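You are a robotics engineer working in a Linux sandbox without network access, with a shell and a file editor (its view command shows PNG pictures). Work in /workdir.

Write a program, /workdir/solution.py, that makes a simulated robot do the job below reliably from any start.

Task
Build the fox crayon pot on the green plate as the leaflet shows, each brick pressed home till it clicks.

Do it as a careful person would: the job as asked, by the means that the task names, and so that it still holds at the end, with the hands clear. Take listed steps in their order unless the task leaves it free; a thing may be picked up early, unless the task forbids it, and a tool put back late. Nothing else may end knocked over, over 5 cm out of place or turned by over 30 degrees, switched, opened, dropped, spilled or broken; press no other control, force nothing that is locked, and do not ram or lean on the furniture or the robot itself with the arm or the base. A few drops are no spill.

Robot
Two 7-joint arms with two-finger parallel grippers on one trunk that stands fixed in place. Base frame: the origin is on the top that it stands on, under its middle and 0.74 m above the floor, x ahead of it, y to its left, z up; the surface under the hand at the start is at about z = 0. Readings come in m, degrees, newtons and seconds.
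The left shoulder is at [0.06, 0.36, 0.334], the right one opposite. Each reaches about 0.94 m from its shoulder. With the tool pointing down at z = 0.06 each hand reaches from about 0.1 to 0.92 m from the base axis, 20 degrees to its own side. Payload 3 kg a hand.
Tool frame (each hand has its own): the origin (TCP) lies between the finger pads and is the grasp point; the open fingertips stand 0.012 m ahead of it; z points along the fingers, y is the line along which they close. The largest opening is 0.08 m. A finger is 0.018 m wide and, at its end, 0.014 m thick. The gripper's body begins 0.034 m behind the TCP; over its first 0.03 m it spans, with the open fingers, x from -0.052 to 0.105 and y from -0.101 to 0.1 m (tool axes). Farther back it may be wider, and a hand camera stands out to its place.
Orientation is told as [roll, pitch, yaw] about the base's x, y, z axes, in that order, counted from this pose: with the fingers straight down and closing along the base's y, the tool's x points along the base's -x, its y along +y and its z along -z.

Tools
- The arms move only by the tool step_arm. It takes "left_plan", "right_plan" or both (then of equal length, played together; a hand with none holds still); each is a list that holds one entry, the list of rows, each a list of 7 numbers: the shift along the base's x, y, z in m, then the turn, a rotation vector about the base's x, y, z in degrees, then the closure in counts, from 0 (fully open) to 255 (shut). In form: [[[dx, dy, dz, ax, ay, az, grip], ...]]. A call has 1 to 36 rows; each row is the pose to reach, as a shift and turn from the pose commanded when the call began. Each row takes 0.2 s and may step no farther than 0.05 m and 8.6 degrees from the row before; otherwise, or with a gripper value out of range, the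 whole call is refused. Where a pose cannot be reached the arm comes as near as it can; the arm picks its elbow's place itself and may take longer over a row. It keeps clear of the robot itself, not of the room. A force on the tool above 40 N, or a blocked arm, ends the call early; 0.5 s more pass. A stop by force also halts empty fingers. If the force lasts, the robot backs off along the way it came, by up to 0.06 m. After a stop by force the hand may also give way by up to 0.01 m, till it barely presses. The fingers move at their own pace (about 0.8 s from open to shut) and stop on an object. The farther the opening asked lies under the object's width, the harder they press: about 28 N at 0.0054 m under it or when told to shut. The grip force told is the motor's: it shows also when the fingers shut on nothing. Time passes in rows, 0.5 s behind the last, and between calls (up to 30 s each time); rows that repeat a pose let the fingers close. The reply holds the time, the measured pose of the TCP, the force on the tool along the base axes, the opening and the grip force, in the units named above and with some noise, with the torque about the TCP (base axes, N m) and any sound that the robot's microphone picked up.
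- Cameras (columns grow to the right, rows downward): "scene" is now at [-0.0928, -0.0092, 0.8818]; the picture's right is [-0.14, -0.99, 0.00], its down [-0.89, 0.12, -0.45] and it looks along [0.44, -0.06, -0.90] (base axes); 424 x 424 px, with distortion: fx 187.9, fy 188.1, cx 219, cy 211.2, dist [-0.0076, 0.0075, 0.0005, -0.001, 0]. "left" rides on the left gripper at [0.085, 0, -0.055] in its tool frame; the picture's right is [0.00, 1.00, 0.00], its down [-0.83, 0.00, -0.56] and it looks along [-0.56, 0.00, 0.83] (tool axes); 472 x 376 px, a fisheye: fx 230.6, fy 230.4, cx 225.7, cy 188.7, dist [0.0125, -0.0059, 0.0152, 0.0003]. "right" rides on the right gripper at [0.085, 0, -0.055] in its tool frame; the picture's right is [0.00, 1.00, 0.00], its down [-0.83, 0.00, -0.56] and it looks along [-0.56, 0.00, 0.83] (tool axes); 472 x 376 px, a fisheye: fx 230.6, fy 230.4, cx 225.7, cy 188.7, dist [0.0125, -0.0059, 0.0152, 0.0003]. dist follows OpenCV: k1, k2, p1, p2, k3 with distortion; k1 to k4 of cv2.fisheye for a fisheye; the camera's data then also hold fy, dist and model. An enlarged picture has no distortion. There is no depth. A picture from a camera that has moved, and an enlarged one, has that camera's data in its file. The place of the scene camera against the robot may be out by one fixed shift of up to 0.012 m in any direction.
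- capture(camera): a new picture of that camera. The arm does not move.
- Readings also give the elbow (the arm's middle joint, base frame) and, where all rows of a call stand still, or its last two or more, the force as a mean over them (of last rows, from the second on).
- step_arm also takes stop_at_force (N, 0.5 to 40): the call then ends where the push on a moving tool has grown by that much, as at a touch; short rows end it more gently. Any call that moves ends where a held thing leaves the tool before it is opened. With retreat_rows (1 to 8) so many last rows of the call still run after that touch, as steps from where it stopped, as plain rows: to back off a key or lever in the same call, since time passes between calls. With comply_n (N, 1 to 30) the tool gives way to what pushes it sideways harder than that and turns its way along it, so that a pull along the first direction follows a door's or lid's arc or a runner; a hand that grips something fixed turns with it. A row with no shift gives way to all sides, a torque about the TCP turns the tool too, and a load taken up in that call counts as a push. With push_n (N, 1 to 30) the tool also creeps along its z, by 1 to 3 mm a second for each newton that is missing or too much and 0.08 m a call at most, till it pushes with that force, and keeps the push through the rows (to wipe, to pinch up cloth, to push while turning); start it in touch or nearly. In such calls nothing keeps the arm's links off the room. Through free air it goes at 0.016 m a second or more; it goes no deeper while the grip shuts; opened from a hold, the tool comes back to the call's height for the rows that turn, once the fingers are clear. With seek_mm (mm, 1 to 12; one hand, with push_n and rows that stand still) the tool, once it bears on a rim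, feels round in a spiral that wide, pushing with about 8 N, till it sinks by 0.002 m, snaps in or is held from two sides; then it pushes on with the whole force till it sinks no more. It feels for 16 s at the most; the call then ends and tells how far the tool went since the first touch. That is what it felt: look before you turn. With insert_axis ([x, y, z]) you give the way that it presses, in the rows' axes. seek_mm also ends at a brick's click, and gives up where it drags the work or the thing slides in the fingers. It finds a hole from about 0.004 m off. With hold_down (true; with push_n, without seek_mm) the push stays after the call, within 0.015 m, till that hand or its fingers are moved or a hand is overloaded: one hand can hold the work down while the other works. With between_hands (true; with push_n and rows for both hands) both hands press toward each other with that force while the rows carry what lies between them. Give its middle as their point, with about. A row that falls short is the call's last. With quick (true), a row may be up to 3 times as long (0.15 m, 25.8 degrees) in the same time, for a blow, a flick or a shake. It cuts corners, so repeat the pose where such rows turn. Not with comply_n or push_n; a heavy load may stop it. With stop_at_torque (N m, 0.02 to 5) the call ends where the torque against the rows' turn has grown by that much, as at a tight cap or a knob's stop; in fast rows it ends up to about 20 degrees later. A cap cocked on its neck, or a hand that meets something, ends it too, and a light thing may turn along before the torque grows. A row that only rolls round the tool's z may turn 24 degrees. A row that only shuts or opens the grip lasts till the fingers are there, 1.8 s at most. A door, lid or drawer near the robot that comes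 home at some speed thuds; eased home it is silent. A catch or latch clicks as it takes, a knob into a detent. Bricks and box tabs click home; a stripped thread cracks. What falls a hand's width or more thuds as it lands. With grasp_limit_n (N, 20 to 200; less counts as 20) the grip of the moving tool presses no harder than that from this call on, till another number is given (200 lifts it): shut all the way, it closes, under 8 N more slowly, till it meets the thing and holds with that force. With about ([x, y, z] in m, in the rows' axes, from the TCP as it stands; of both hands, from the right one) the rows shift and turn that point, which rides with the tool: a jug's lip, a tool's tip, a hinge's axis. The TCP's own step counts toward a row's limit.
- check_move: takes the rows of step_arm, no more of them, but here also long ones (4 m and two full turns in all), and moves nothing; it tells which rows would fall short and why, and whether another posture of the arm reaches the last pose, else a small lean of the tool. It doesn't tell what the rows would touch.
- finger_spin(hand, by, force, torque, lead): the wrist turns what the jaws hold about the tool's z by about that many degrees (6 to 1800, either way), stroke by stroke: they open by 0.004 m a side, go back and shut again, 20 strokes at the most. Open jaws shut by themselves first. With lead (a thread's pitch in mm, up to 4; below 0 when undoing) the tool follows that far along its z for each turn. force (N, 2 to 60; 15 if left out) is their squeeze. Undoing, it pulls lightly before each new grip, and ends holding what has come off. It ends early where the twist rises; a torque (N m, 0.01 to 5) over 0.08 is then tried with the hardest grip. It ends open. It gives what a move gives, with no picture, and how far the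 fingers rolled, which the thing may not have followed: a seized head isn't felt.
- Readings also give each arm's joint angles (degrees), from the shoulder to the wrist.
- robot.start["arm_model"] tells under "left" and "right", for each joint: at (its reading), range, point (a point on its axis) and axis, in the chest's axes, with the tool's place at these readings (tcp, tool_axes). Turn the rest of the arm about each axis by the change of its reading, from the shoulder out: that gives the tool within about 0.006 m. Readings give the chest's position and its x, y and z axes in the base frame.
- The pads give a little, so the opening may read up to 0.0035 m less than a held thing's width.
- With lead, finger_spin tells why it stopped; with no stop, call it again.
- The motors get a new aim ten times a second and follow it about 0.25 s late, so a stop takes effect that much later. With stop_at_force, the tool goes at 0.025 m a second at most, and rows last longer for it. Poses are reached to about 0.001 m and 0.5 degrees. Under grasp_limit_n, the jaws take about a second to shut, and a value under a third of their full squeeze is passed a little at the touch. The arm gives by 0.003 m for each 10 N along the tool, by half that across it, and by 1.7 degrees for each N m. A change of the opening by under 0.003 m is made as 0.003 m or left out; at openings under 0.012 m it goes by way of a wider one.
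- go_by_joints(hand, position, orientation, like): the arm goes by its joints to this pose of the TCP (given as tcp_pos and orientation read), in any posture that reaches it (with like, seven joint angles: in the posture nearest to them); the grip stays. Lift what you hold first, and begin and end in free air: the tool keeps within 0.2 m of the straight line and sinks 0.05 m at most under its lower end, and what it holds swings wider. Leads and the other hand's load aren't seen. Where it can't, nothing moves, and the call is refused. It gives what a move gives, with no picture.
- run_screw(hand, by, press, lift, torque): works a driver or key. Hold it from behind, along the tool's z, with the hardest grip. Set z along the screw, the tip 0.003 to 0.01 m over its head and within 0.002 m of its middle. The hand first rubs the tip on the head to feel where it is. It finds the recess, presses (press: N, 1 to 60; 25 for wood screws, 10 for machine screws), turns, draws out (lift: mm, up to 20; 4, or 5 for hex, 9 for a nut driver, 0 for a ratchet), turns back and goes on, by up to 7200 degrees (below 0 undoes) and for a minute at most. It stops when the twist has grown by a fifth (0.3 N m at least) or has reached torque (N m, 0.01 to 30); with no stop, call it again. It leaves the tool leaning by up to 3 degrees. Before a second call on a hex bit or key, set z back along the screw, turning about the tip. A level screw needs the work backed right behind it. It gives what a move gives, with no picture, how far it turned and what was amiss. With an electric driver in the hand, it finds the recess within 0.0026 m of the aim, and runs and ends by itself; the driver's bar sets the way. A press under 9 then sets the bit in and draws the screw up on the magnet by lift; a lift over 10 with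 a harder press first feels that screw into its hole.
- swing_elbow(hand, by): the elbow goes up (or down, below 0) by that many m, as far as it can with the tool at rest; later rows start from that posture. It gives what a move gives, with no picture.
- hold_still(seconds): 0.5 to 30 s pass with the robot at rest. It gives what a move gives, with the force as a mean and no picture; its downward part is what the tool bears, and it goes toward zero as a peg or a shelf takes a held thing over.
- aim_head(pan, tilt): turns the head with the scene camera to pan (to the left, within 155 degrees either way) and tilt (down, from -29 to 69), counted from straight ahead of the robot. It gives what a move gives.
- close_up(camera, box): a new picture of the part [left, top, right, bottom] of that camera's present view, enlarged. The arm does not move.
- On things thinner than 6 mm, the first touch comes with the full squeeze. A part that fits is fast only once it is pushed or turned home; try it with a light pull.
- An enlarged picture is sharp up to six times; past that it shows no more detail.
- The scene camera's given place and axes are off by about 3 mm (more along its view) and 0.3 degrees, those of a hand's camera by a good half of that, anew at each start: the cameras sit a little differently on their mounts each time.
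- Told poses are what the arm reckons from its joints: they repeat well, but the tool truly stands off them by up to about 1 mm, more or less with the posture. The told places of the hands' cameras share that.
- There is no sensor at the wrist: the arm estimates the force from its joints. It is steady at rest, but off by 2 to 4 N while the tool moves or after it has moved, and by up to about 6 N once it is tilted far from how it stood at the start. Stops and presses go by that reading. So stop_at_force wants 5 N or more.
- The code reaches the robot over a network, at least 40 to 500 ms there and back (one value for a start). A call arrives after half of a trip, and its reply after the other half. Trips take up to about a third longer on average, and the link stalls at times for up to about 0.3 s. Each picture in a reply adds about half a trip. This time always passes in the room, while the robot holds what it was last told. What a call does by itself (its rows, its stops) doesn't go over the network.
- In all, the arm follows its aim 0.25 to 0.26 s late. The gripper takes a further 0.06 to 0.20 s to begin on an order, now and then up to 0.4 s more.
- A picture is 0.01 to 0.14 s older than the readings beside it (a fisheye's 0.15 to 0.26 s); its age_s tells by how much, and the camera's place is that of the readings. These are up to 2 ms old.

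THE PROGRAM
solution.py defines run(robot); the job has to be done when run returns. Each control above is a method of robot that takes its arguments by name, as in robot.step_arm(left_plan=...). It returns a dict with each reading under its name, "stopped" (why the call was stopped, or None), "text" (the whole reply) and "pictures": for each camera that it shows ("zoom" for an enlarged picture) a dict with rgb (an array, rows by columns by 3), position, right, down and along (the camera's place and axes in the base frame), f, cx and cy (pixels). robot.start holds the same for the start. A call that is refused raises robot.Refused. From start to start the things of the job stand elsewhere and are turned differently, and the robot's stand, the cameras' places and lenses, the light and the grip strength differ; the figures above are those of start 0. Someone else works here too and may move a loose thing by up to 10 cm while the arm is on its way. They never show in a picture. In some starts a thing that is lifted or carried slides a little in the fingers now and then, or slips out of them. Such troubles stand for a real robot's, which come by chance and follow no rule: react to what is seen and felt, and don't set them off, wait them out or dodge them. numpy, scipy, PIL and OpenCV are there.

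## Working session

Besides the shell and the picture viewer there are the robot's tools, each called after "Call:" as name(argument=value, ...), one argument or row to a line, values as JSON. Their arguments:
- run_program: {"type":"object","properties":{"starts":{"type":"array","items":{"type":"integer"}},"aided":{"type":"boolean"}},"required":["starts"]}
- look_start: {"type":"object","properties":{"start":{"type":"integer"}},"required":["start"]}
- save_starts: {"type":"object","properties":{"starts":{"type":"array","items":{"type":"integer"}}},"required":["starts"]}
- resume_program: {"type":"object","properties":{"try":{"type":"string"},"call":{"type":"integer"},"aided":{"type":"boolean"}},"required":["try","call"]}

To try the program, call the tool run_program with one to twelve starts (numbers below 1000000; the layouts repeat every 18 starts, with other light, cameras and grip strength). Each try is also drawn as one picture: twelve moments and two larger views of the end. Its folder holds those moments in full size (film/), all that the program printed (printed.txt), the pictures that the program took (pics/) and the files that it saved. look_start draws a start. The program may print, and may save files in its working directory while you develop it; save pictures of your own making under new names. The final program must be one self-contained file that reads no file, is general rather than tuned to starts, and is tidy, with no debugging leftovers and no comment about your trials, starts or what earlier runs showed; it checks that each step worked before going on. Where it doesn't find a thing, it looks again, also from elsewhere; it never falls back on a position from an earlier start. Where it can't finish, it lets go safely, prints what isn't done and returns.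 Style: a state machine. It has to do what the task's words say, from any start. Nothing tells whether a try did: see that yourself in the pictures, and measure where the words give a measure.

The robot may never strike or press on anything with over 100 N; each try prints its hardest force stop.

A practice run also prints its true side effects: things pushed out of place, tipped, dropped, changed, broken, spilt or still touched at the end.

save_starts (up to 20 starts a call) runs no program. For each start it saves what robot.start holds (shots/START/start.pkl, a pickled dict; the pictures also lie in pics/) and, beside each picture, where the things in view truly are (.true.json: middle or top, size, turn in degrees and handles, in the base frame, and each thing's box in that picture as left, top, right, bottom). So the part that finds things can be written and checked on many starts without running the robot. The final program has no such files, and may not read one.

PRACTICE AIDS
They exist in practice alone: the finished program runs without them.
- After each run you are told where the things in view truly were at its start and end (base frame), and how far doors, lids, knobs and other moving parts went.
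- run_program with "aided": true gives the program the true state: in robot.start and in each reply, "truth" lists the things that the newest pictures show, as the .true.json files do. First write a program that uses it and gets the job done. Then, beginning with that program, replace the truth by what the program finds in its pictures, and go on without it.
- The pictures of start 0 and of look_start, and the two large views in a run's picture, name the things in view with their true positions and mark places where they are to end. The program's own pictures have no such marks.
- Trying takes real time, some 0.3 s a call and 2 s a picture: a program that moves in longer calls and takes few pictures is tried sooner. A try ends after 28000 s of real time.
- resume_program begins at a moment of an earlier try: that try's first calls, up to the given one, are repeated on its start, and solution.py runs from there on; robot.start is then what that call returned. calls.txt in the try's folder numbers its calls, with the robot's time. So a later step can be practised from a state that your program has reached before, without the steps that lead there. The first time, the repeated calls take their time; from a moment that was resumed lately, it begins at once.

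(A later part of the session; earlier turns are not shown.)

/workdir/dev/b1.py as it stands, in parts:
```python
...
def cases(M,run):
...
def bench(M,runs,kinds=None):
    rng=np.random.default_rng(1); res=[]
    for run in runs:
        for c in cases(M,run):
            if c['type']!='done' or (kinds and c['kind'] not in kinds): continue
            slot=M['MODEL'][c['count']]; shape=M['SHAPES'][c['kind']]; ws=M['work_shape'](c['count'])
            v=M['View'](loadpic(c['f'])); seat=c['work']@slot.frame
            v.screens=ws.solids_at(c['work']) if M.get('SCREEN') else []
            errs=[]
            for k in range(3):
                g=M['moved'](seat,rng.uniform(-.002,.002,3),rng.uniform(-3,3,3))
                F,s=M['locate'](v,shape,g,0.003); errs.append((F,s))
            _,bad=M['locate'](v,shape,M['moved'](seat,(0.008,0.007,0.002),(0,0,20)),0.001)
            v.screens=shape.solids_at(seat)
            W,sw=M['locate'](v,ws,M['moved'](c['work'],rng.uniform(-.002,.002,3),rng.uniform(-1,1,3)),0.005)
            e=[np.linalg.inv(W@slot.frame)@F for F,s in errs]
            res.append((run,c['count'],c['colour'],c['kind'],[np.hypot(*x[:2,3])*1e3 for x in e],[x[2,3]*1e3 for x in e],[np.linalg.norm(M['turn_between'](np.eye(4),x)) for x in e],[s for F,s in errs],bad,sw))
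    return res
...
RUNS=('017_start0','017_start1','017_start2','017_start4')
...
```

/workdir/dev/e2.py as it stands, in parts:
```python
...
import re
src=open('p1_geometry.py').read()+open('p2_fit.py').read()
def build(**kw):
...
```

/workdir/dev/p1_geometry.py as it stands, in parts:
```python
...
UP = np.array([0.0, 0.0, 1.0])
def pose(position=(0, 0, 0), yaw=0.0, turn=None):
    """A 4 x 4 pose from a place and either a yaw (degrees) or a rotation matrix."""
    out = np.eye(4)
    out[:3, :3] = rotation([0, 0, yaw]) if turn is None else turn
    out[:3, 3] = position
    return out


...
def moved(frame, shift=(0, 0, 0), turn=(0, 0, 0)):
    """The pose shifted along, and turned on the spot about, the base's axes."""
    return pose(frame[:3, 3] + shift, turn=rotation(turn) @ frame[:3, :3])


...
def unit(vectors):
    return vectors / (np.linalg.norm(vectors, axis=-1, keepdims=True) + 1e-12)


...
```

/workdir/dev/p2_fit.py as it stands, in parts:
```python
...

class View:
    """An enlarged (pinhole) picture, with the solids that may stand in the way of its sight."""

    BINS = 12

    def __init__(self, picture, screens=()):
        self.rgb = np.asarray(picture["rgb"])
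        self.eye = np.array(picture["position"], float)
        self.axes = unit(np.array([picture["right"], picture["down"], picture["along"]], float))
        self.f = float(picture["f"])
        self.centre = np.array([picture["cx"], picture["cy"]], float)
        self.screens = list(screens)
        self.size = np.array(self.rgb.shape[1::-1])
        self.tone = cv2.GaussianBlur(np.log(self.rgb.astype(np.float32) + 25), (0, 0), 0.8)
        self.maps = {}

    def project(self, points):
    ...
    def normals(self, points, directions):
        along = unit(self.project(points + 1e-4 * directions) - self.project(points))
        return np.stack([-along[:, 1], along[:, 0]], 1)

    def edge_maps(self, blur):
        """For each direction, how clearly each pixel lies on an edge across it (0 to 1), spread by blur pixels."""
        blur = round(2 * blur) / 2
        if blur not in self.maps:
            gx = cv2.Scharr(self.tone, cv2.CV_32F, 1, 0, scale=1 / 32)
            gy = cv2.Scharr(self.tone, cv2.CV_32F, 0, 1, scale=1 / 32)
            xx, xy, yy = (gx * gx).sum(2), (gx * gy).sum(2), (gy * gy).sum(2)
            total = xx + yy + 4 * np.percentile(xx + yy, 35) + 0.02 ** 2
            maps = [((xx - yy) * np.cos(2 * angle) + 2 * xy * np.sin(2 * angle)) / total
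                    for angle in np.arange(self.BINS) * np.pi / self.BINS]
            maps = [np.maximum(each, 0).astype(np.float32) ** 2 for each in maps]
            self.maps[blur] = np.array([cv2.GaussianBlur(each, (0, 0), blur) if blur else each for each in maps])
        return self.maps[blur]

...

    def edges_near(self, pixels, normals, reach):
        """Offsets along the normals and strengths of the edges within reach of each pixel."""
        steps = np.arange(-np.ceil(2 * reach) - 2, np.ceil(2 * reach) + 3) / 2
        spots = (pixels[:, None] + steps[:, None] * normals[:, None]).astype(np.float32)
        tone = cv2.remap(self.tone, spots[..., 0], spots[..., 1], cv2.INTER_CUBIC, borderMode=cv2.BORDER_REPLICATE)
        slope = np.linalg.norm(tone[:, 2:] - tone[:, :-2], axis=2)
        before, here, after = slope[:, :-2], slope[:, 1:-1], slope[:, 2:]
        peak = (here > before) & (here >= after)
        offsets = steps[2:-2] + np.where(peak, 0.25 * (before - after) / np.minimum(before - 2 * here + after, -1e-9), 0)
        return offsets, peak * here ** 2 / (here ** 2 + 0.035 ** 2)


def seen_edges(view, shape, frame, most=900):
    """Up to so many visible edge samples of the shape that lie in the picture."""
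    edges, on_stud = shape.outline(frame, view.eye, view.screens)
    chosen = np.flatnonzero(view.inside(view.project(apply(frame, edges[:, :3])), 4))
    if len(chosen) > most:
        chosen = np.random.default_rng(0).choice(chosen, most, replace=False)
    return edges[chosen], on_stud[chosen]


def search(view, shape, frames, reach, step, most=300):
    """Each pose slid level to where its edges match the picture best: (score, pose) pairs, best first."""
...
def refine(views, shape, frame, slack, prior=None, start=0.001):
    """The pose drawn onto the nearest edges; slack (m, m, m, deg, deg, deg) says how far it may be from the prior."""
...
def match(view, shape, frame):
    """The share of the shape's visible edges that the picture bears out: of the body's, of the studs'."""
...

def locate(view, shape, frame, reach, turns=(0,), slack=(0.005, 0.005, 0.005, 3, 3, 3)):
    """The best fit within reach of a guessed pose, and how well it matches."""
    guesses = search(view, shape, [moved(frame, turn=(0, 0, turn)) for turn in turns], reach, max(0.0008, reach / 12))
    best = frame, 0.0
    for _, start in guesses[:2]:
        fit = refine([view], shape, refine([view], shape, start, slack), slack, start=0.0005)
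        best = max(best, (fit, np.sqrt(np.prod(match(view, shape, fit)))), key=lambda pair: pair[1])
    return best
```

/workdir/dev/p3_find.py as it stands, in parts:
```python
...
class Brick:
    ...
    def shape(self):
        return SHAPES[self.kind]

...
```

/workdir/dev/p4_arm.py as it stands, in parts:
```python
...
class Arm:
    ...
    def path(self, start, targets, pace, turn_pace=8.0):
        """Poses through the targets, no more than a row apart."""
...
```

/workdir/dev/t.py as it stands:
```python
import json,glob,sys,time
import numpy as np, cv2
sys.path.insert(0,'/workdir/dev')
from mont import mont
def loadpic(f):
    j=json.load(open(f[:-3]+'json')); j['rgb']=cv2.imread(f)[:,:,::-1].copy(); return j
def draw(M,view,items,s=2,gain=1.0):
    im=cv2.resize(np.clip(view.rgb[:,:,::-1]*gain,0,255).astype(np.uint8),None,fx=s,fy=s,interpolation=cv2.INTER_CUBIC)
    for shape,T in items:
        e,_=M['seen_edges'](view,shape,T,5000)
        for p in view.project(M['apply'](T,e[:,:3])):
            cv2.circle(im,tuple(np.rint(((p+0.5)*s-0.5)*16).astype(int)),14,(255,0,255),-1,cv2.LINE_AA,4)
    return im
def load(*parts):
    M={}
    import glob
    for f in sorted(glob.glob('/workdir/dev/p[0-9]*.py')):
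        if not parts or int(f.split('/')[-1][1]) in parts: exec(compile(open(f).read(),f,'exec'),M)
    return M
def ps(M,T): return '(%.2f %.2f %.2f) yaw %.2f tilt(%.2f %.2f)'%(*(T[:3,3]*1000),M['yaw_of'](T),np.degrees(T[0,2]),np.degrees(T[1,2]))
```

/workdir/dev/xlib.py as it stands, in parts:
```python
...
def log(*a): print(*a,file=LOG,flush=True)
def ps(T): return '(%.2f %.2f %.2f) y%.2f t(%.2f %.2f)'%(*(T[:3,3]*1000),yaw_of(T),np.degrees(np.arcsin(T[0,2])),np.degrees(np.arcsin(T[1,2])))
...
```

```bash
cd /workdir/dev && python3 - <<'EOF'
s=open('p2_fit.py').read()
s=s.replace('''        self.tone = cv2.GaussianBlur(np.log(self.rgb.astype(np.float32) + 25), (0, 0), 0.8)
        self.maps = {}
''','''        raw = np.log(self.rgb.astype(np.float32) + 20)
        self.tone = cv2.GaussianBlur(raw, (0, 0), 0.8)
        self.grain = grain_of(raw, self.tone)
        self.maps = {}
''')
s=s.replace('''class View:''','''def grain_of(raw, smooth):
    """How much each pixel's tone scatters by chance, as told by all pixels of about its brightness."""
    rough = np.linalg.norm(raw - smooth, axis=2)
    level = cv2.blur(np.exp(-2 * smooth).sum(2), (3, 3)) ** 0.5
    order = np.argsort(level[::2, ::2].ravel())
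    levels, roughs = (np.array_split(each[::2, ::2].ravel()[order], 10) for each in (level, rough))
    rates = [np.percentile(each, 30) / middle.mean() for each, middle in zip(roughs, levels)]
    return (level * np.interp(level, [each.mean() for each in levels], rates)).astype(np.float32)


class View:''')
s=s.replace("total = xx + yy + 4 * np.percentile(xx + yy, 35) + 0.02 ** 2","total = xx + yy + (KN * self.grain) ** 2 + KM ** 2")
old=s[s.index('    def edges_near'):s.index('def seen_edges')]
new='''    def edges_near(self, pixels, normals, reach):
        """Offsets along the normals and strengths of the edges within reach of each pixel."""
        steps = np.arange(-np.ceil(2 * reach) - 2, np.ceil(2 * reach) + 3) / 2
        spots = (pixels[:, None] + steps[:, None] * normals[:, None]).astype(np.float32)
        along = (KT * normals[:, None, ::-1] * [1, -1]).astype(np.float32)
        left, middle, right = (cv2.remap(self.tone, each, None, cv2.INTER_CUBIC, borderMode=cv2.BORDER_REPLICATE)
                               for each in (spots - along, spots, spots + along))
        tone = (left + middle + right) / 3
        slope = np.linalg.norm(tone[:, 2:] - tone[:, :-2], axis=2)
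        askew = np.linalg.norm(right - left, axis=2)[:, 2:-2] / (2 * KT)
        grain = cv2.remap(self.grain, spots, None, cv2.INTER_NEAREST, borderMode=cv2.BORDER_REPLICATE)[:, 2:-2]
        before, here, after = slope[:, :-2], slope[:, 1:-1], slope[:, 2:]
        peak = (here > before) & (here >= after)
        offsets = steps[2:-2] + np.where(peak, 0.25 * (before - after) / np.minimum(before - 2 * here + after, -1e-9), 0)
        doubt = KF ** 2 + (KG * grain) ** 2 + (KA * askew) ** 2
        return offsets, peak * here ** (2 * KP) / (here ** (2 * KP) + doubt ** KP)


'''
s=s.replace(old,new)
open('p2_fit.py','w').write(s)
EOF
cat > b2.py <<'EOF'
from b1 import *
M=load(1,2,3); M['SCREEN']=1
base=dict(KN=1.0,KM=0.02,KT=1.3,KF=0.025,KG=0.7,KA=1.0,KP=1)
def summary(res):
    a=lambda i:np.concatenate([np.atleast_1d(r[i]) for r in res])
    fail=(a(4)>1.3)|(np.abs(a(5))>1.2)|(a(6)>3)
    ok=~fail
    return 'fail %2d/%d xy %.2f |z| %.2f ang %.2f  good %.2f/%.2f failscore %.2f bad %.2f/%.2f work %.2f/%.2f'%(fail.sum(),len(fail),a(4)[ok].mean(),np.abs(a(5))[ok].mean(),a(6)[ok].mean(),a(7)[ok].mean(),a(7)[ok].min(),np.median(a(7)[fail]) if fail.any() else 0,a(8).mean(),a(8).max(),a(9).mean(),a(9).min())
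if __name__=='__main__':
  for ch in sys.argv[1:]:
    M.update(base); M.update(eval('dict(%s)'%ch))
    res=bench(M,RUNS); print('%-28s'%ch,summary(res),flush=True)
EOF
export OMP_NUM_THREADS=1 OPENBLAS_NUM_THREADS=1
python3 b2.py "" "KP=2" "KP=2,KA=2" "KP=2,KF=0.015" > /tmp/o1 & python3 b2.py "KA=0" "KA=2" "KP=2,KG=0.4" "KP=2,KT=2" > /tmp/o2; wait; cat /tmp/o1 /tmp/o2
python3 - <<'EOF'
import sys; sys.path.insert(0,'/workdir/dev')
from b2 import *
for r in RUNS:
    v=M['View'](loadpic([c for c in cases(M,r) if c['type']=='done'][10 if r!='017_start1' else 9]['f'])); print(r,np.percentile(v.grain,[1,25,50,75,99]).round(3))
EOF
```

```text
                             fail  6/189 xy 0.30 |z| 0.22 ang 0.37  good 0.87/0.55 failscore 0.49 bad 0.32/0.46 work 0.76/0.59
KP=2                         fail  6/189 xy 0.30 |z| 0.22 ang 0.34  good 0.90/0.81 failscore 0.52 bad 0.31/0.44 work 0.79/0.66
KP=2,KA=2                    fail 12/189 xy 0.27 |z| 0.20 ang 0.31  good 0.86/0.74 failscore 0.59 bad 0.22/0.32 work 0.75/0.62
KP=2,KF=0.015                fail  9/189 xy 0.28 |z| 0.22 ang 0.36  good 0.91/0.81 failscore 0.57 bad 0.37/0.51 work 0.80/0.63
KA=0                         fail 22/189 xy 0.29 |z| 0.23 ang 0.40  good 0.90/0.72 failscore 0.65 bad 0.43/0.56 work 0.79/0.54
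KA=2                         fail 11/189 xy 0.28 |z| 0.20 ang 0.31  good 0.83/0.69 failscore 0.46 bad 0.24/0.34 work 0.72/0.58
KP=2,KG=0.4                  fail  6/189 xy 0.29 |z| 0.22 ang 0.36  good 0.90/0.81 failscore 0.53 bad 0.32/0.47 work 0.79/0.62
KP=2,KT=2                    fail  8/189 xy 0.29 |z| 0.21 ang 0.33  good 0.90/0.81 failscore 0.53 bad 0.30/0.43 work 0.79/0.66
017_start0 [0.007 0.009 0.02  0.026 0.043]
017_start1 [0.006 0.008 0.019 0.023 0.029]
017_start2 [0.008 0.01  0.02  0.027 0.041]
017_start4 [0.004 0.005 0.011 0.013 0.02 ]
```

```bash
cd /workdir/dev && python3 - <<'EOF'
s=open('p2_fit.py').read()
s=s.replace("(KN * self.grain) ** 2 + KM ** 2","self.grain ** 2 + 0.02 ** 2")
s=s.replace("(KT * normals","(1.3 * normals").replace("/ (2 * KT)","/ 2.6")
s=s.replace("doubt = KF ** 2 + (KG * grain) ** 2 + (KA * askew) ** 2","doubt = 0.023 ** 2 + (0.6 * grain) ** 2 + (1.1 * askew) ** 2")
s=s.replace("peak * here ** (2 * KP) / (here ** (2 * KP) + doubt ** KP)","peak * here ** 4 / (here ** 4 + doubt ** 2)")
old=s[s.index('def locate('):]
new='''def locate(view, shape, frame, reach, turns=(0,), slack=(0.005, 0.005, 0.005, 3, 3, 3), enough=0.8):
    """The best fit within reach of a guessed pose, and how well it matches; it tries on while that is not enough."""
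    best = frame, 0.0
    sight = unit(frame[:3, 3] - view.eye)
    for depth, lean in ((0, 0), (0.003, 0), (-0.003, 0), (0, 5), (0, -5)):
        starts = [moved(frame, depth * sight, turn * UP + lean * view.axes[0]) for turn in turns]
        for _, start in search(view, shape, starts, reach + 0.7 * abs(depth), max(0.0008, reach / 12))[:2]:
            fit = refine([view], shape, start, slack, start=0.0013)
            fit = refine([view], shape, fit, slack, start=0.0006)
            best = max(best, (fit, np.sqrt(np.prod(match(view, shape, fit)))), key=lambda pair: pair[1])
        if best[1] > enough or best[1] < 0.3:
            break
    return best
'''
s=s.replace(old,new)
open('p2_fit.py','w').write(s)
EOF
export OMP_NUM_THREADS=1 OPENBLAS_NUM_THREADS=1
time python3 b2.py "" ; python3 b1.py s
cat > b3.py <<'EOF'
from b1 import *
M=load(1,2,3)
for run in RUNS:
    for c in cases(M,run):
        if c['type']=='close' and c['kind'] in('round','slope'):
            v=M['View'](loadpic(c['f'])); sh=M['SHAPES'][c['kind']]
            F,s=M['locate'](v,sh,c['T'],0.004,(-4,0,4),M['LOOSE'])
            print(run,c['colour'],ps(M,c['T']),'->',ps(M,F),'%.2f'%s)
EOF
python3 b3.py
```

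```text
                             fail  3/189 xy 0.30 |z| 0.21 ang 0.33  good 0.90/0.81 failscore 0.65 bad 0.34/0.82 work 0.79/0.66
blackround           n 3 xy 1.12/1.29 z -0.75/0.96 ang 0.73/0.84 score 0.85/0.81 bad 0.33/0.41 work 0.77/0.68
blueround            n 5 xy 0.24/0.56 z -0.05/0.55 ang 0.19/0.31 score 0.85/0.81 bad 0.38/0.44 work 0.78/0.72
brownslope           n 2 xy 0.46/0.52 z 0.16/0.30 ang 0.84/1.43 score 0.85/0.84 bad 0.57/0.82 work 0.79/0.76
orangelong           n30 xy 0.77/15.93 z -0.08/0.80 ang 0.35/6.80 score 0.90/0.45 bad 0.32/0.44 work 0.80/0.66
orangesquare         n10 xy 0.23/0.93 z 0.08/0.70 ang 0.49/0.91 score 0.89/0.82 bad 0.35/0.46 work 0.76/0.69
whitelong            n 4 xy 0.24/0.35 z 0.16/0.40 ang 0.20/0.30 score 0.93/0.91 bad 0.32/0.36 work 0.83/0.71
whiteround           n 1 xy 0.03/0.03 z 0.19/0.20 ang 0.12/0.12 score 0.88/0.88 bad 0.29/0.29 work 0.79/0.79
whitesquare          n 8 xy 0.19/0.44 z 0.11/0.58 ang 0.26/0.46 score 0.90/0.85 bad 0.32/0.40 work 0.79/0.68
45.003103733062744
017_start0 black (378.83 342.10 5.34) yaw 3.84 tilt(-0.33 0.47) -> (379.47 341.71 3.42) yaw 3.84 tilt(-0.30 0.40) 0.89
017_start0 blue (253.84 341.80 5.19) yaw 88.81 tilt(-0.15 0.12) -> (253.35 342.25 3.24) yaw 88.79 tilt(-0.17 0.18) 0.91
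017_start0 blue (379.59 340.80 5.95) yaw 0.05 tilt(-0.63 0.47) -> (380.34 340.84 4.07) yaw -0.04 tilt(-0.52 0.48) 0.90
017_start0 blue (208.49 -257.32 -2.84) yaw 95.47 tilt(-6.29 -8.80) -> (208.90 -260.26 4.04) yaw 91.95 tilt(-12.43 -7.80) 0.76
017_start0 blue (208.19 -258.86 -4.95) yaw 95.91 tilt(-5.23 -4.43) -> (208.48 -263.59 4.38) yaw 90.44 tilt(-11.58 -0.03) 0.91
017_start0 blue (206.61 -259.63 -7.04) yaw 94.68 tilt(-1.14 -1.20) -> (208.25 -260.67 4.10) yaw 92.13 tilt(-11.13 -7.01) 0.77
017_start0 blue (204.38 -260.07 -8.84) yaw 86.32 tilt(5.32 0.36) -> (208.35 -260.77 3.93) yaw 92.12 tilt(-11.13 -6.69) 0.76
017_start0 blue (209.55 -261.45 2.46) yaw 0.45 tilt(-11.83 0.12) -> (208.49 -263.48 4.44) yaw 0.43 tilt(-11.86 0.14) 0.91
017_start0 blue (208.14 -258.10 -5.95) yaw 89.81 tilt(-4.39 -5.47) -> (208.82 -260.48 3.89) yaw 92.15 tilt(-11.73 -7.47) 0.75
017_start0 blue (208.77 -259.15 -4.15) yaw 89.90 tilt(-6.39 -3.79) -> (208.60 -263.64 4.54) yaw 90.38 tilt(-11.66 0.02) 0.91
017_start0 blue (207.67 -260.13 -6.49) yaw 89.57 tilt(-3.60 -1.48) -> (208.43 -261.53 3.98) yaw 91.59 tilt(-11.29 -5.08) 0.81
017_start0 blue (209.64 -261.75 2.48) yaw 0.37 tilt(-11.80 0.05) -> (208.59 -263.79 4.41) yaw 0.35 tilt(-11.76 0.09) 0.91
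017_start0 blue (206.97 -258.69 -5.60) yaw -1.57 tilt(-1.81 -4.02) -> (208.51 -260.56 4.14) yaw 0.49 tilt(-11.40 -7.58) 0.77
017_start0 blue (208.67 -260.25 -0.81) yaw -0.56 tilt(-8.98 -2.05) -> (208.40 -263.54 4.35) yaw 0.44 tilt(-11.76 0.03) 0.91
017_start0 blue (206.69 -258.98 -9.59) yaw 89.13 tilt(-0.11 -1.38) -> (208.51 -260.28 4.18) yaw 92.35 tilt(-11.40 -7.67) 0.77
017_start0 blue (207.20 -259.25 -2.14) yaw 87.97 tilt(-3.99 -4.98) -> (208.73 -263.21 4.66) yaw 90.45 tilt(-11.82 -0.01) 0.91
017_start0 blue (218.91 -69.64 -1.17) yaw 48.27 tilt(-0.49 -0.27) -> (219.63 -72.46 -0.55) yaw 48.33 tilt(-0.28 -0.17) 0.83
017_start1 black (469.56 344.20 2.96) yaw 19.33 tilt(-1.54 1.37) -> (469.11 347.96 4.17) yaw 19.48 tilt(-0.69 0.29) 0.85
017_start2 black (439.87 259.03 4.77) yaw 32.75 tilt(-0.05 0.42) -> (438.60 259.49 6.60) yaw 32.67 tilt(-0.02 0.45) 0.89
017_start2 blue (170.77 -205.91 -1.48) yaw 10.50 tilt(0.23 -0.02) -> (169.91 -209.80 -1.25) yaw 10.56 tilt(0.32 0.01) 0.88
017_start2 blue (312.32 -165.84 5.18) yaw 45.30 tilt(-0.03 -0.56) -> (313.93 -169.16 3.59) yaw 45.27 tilt(-0.01 -0.54) 0.86
017_start2 blue (242.49 413.28 5.11) yaw 59.19 tilt(0.07 0.26) -> (242.54 412.52 7.29) yaw 59.21 tilt(0.14 0.25) 0.90
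017_start2 blue (377.90 302.85 5.28) yaw 45.09 tilt(-0.22 0.26) -> (376.96 303.98 7.06) yaw 45.04 tilt(-0.14 0.22) 0.89
017_start4 black (311.89 124.72 5.26) yaw 46.16 tilt(0.00 0.45) -> (312.84 125.86 4.42) yaw 46.20 tilt(-0.04 0.42) 0.92
017_start4 blue (253.26 342.63 5.02) yaw -1.14 tilt(0.09 0.17) -> (252.81 344.08 4.38) yaw -1.12 tilt(0.06 0.18) 0.93
017_start4 blue (326.24 197.00 5.32) yaw -0.32 tilt(0.00 0.43) -> (327.26 198.10 4.50) yaw -0.31 tilt(-0.00 0.38) 0.92
017_start4 blue (203.08 -224.74 3.12) yaw 21.38 tilt(-11.30 -4.39) -> (204.08 -225.77 2.24) yaw 21.40 tilt(-11.25 -4.40) 0.92
017_start4 blue (203.04 -224.98 3.05) yaw 21.29 tilt(-11.30 -4.43) -> (204.06 -226.01 2.19) yaw 21.30 tilt(-11.34 -4.43) 0.92
017_start4 blue (203.15 -224.69 2.59) yaw 21.28 tilt(-11.00 -4.51) -> (204.22 -225.84 1.90) yaw 21.30 tilt(-11.20 -4.36) 0.91
017_start4 blue (203.14 -224.98 3.14) yaw 21.34 tilt(-11.25 -4.48) -> (204.19 -225.98 2.24) yaw 21.37 tilt(-11.30 -4.47) 0.91
017_start4 blue (203.25 -224.91 3.02) yaw 21.26 tilt(-11.33 -4.45) -> (204.28 -225.95 2.20) yaw 21.28 tilt(-11.38 -4.45) 0.92
017_start4 blue (203.09 -224.81 3.02) yaw 21.38 tilt(-11.27 -4.46) -> (204.13 -225.82 2.14) yaw 21.39 tilt(-11.30 -4.45) 0.92
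017_start4 blue (202.96 -224.71 2.77) yaw 21.28 tilt(-11.33 -4.42) -> (204.12 -225.77 2.17) yaw 21.26 tilt(-11.40 -4.38) 0.91
017_start4 blue (200.94 -47.64 -0.39) yaw 44.85 tilt(0.05 -0.44) -> (202.34 -47.68 -1.34) yaw 44.91 tilt(0.10 -0.45) 0.87
017_start4 brown (367.82 343.22 5.90) yaw 0.28 tilt(-0.94 0.17) -> (367.67 344.69 5.14) yaw 0.33 tilt(-0.94 0.13) 0.92
017_start4 brown (377.64 284.08 5.44) yaw 87.32 tilt(0.01 -0.39) -> (379.11 284.21 4.68) yaw 87.23 tilt(0.02 -0.46) 0.86
017_start4 white (256.80 -404.71 5.99) yaw 42.58 tilt(-0.51 0.20) -> (256.35 -406.09 5.18) yaw 42.57 tilt(-0.43 0.20) 0.91
real	0m40.487s
user	0m39.910s
sys	0m0.457s
```

```bash
cd /workdir/dev && python3 - <<'EOF'
s=open('p2_fit.py').read()
s=s.replace('''        raw = np.log(self.rgb.astype(np.float32) + 20)
        self.tone = cv2.GaussianBlur(raw, (0, 0), 0.8)
        self.grain = grain_of(raw, self.tone)
''','''        raw = self.rgb.astype(np.float32) + 20
        self.smooth = cv2.GaussianBlur(raw, (0, 0), 0.8)
        self.tone = np.log(self.smooth)
        self.grain = grain_of(np.log(raw), self.tone)
''')
old=s[s.index('        left, middle, right = '):s.index('def seen_edges')]
new='''        left, middle, right = (cv2.remap(self.smooth, each, None, cv2.INTER_CUBIC, borderMode=cv2.BORDER_REPLICATE)
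                               for each in (spots - along, spots, spots + along))
        level = (left + middle + right) / 3
        rise = level[:, 2:] - level[:, :-2]
        slope = np.linalg.norm(rise / level.mean(1, keepdims=True), axis=2)
        before, here, after = slope[:, :-2], slope[:, 1:-1], slope[:, 2:]
        peak = (here > before) & (here >= after)
        offsets = steps[2:-2] + np.where(peak, 0.25 * (before - after) / np.minimum(before - 2 * here + after, -1e-9), 0)
        contrast = ((rise[:, 1:-1] / level[:, 2:-2]) ** 2).sum(2)
        askew = (((right - left) / level) ** 2).sum(2)[:, 2:-2]
        grain = cv2.remap(self.grain, spots, None, cv2.INTER_NEAREST, borderMode=cv2.BORDER_REPLICATE)[:, 2:-2]
        doubt = 0.023 ** 2 + (0.6 * grain) ** 2 + 0.18 * askew
        return offsets, peak * contrast ** 2 / (contrast ** 2 + doubt ** 2)


'''
s=s.replace(old,new)
old=s[s.index('def locate('):]
new='''def settle(view, shape, start, slack):
    """The fit that a start comes to rest in, and how well it matches."""
    fit = refine([view], shape, refine([view], shape, start, slack, start=0.0013), slack, start=0.0006)
    return fit, np.sqrt(np.prod(match(view, shape, fit)))


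def locate(view, shape, frame, reach, turns=(0,), slack=(0.005, 0.005, 0.005, 3, 3, 3), enough=0.85):
    """The best fit within reach of a guessed pose, and how well it matches; it is shaken while that is not enough."""
    def better(best, starts, reach):
        fits = [settle(view, shape, start, slack) for _, start in search(view, shape, starts, reach, max(0.0008, reach / 12))[:2]]
        return max([best] + fits, key=lambda pair: pair[1])

    best = better((frame, 0.0), [moved(frame, turn=turn * UP) for turn in turns], reach)
    sight = unit(frame[:3, 3] - view.eye)
    crown = pose(shape.studs.mean(0))
    for depth, lean in ((0.003, (0, 0, 0)), (-0.003, (0, 0, 0)), *((0, (x, y, 0)) for x, y in ((6, 0), (-6, 0), (0, 6), (0, -6)))):
        if not 0.25 < best[1] < enough:
            break
        start = best[0] if best[1] > 0.6 else frame
        best = better(best, [moved(start @ crown, depth * sight, lean) @ np.linalg.inv(crown)], 0.002 if best[1] > 0.6 else reach)
    return best
'''
s=s.replace(old,new)
open('p2_fit.py','w').write(s)
s=open('b1.py').read()
s=s.replace("rng.uniform(-1,1,3)),0.005)","rng.uniform(-1,1,3)),0.005,enough=0.65)")
open('b1.py','w').write(s)
EOF
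export OMP_NUM_THREADS=1 OPENBLAS_NUM_THREADS=1
python3 b1.py s > /tmp/o1 & python3 b3.py | sed 's/ .*->//' | awk 'NR<19' > /tmp/o2; wait; cat /tmp/o1 /tmp/o2
```

```text
blackround           n 3 xy 0.87/1.08 z -0.61/0.71 ang 0.62/0.80 score 0.86/0.82 bad 0.31/0.37 work 0.77/0.69
blueround            n 5 xy 0.26/0.57 z -0.09/0.57 ang 0.30/0.47 score 0.86/0.81 bad 0.37/0.41 work 0.78/0.72
brownslope           n 2 xy 0.48/0.54 z -0.01/0.27 ang 0.52/0.62 score 0.85/0.83 bad 0.45/0.56 work 0.79/0.75
orangelong           n30 xy 0.61/9.19 z -0.17/0.63 ang 0.29/2.30 score 0.90/0.45 bad 0.33/0.45 work 0.79/0.66
orangesquare         n10 xy 0.54/6.45 z 0.06/1.01 ang 0.97/9.85 score 0.88/0.52 bad 0.37/0.45 work 0.76/0.69
whitelong            n 4 xy 0.17/0.37 z -0.02/0.13 ang 0.19/0.22 score 0.93/0.92 bad 0.33/0.36 work 0.84/0.71
whiteround           n 1 xy 0.08/0.09 z 0.09/0.09 ang 0.17/0.18 score 0.88/0.88 bad 0.32/0.32 work 0.79/0.79
whitesquare          n 8 xy 0.21/0.41 z -0.10/0.32 ang 0.25/0.42 score 0.90/0.86 bad 0.33/0.39 work 0.78/0.68
34.020517349243164
017_start0 (379.47 341.79 3.52) yaw 3.85 tilt(-0.33 0.44) 0.89
017_start0 (253.30 342.25 3.46) yaw 88.80 tilt(-0.26 0.17) 0.93
017_start0 (380.26 340.92 4.20) yaw -0.06 tilt(-0.50 0.46) 0.91
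017_start0 (208.45 -263.48 4.60) yaw 90.45 tilt(-11.76 -0.18) 0.92
017_start0 (208.49 -263.58 4.50) yaw 90.44 tilt(-11.69 -0.18) 0.92
017_start0 (208.29 -263.47 4.62) yaw 90.35 tilt(-11.69 -0.23) 0.91
017_start0 (208.31 -263.52 4.63) yaw 90.44 tilt(-11.64 -0.17) 0.92
017_start0 (208.44 -263.46 4.57) yaw 0.42 tilt(-11.81 -0.03) 0.93
017_start0 (208.69 -263.47 4.26) yaw 90.47 tilt(-11.74 -0.20) 0.92
017_start0 (208.59 -263.64 4.74) yaw 90.45 tilt(-11.76 -0.16) 0.92
017_start0 (208.53 -263.47 4.50) yaw 90.56 tilt(-11.91 -0.39) 0.92
017_start0 (208.57 -263.77 4.57) yaw 0.36 tilt(-11.80 -0.09) 0.92
017_start0 (208.57 -263.53 4.47) yaw 0.37 tilt(-11.85 -0.29) 0.91
017_start0 (208.39 -263.52 4.51) yaw 0.40 tilt(-11.84 -0.17) 0.93
017_start0 (208.48 -263.33 4.55) yaw 90.48 tilt(-11.73 -0.29) 0.90
017_start0 (208.70 -263.19 4.79) yaw 90.49 tilt(-11.81 -0.16) 0.92
017_start0 (219.69 -72.60 -0.34) yaw 48.22 tilt(-0.50 -0.36) 0.85
017_start1 (469.04 348.14 4.39) yaw 19.46 tilt(-0.72 0.32) 0.87
```

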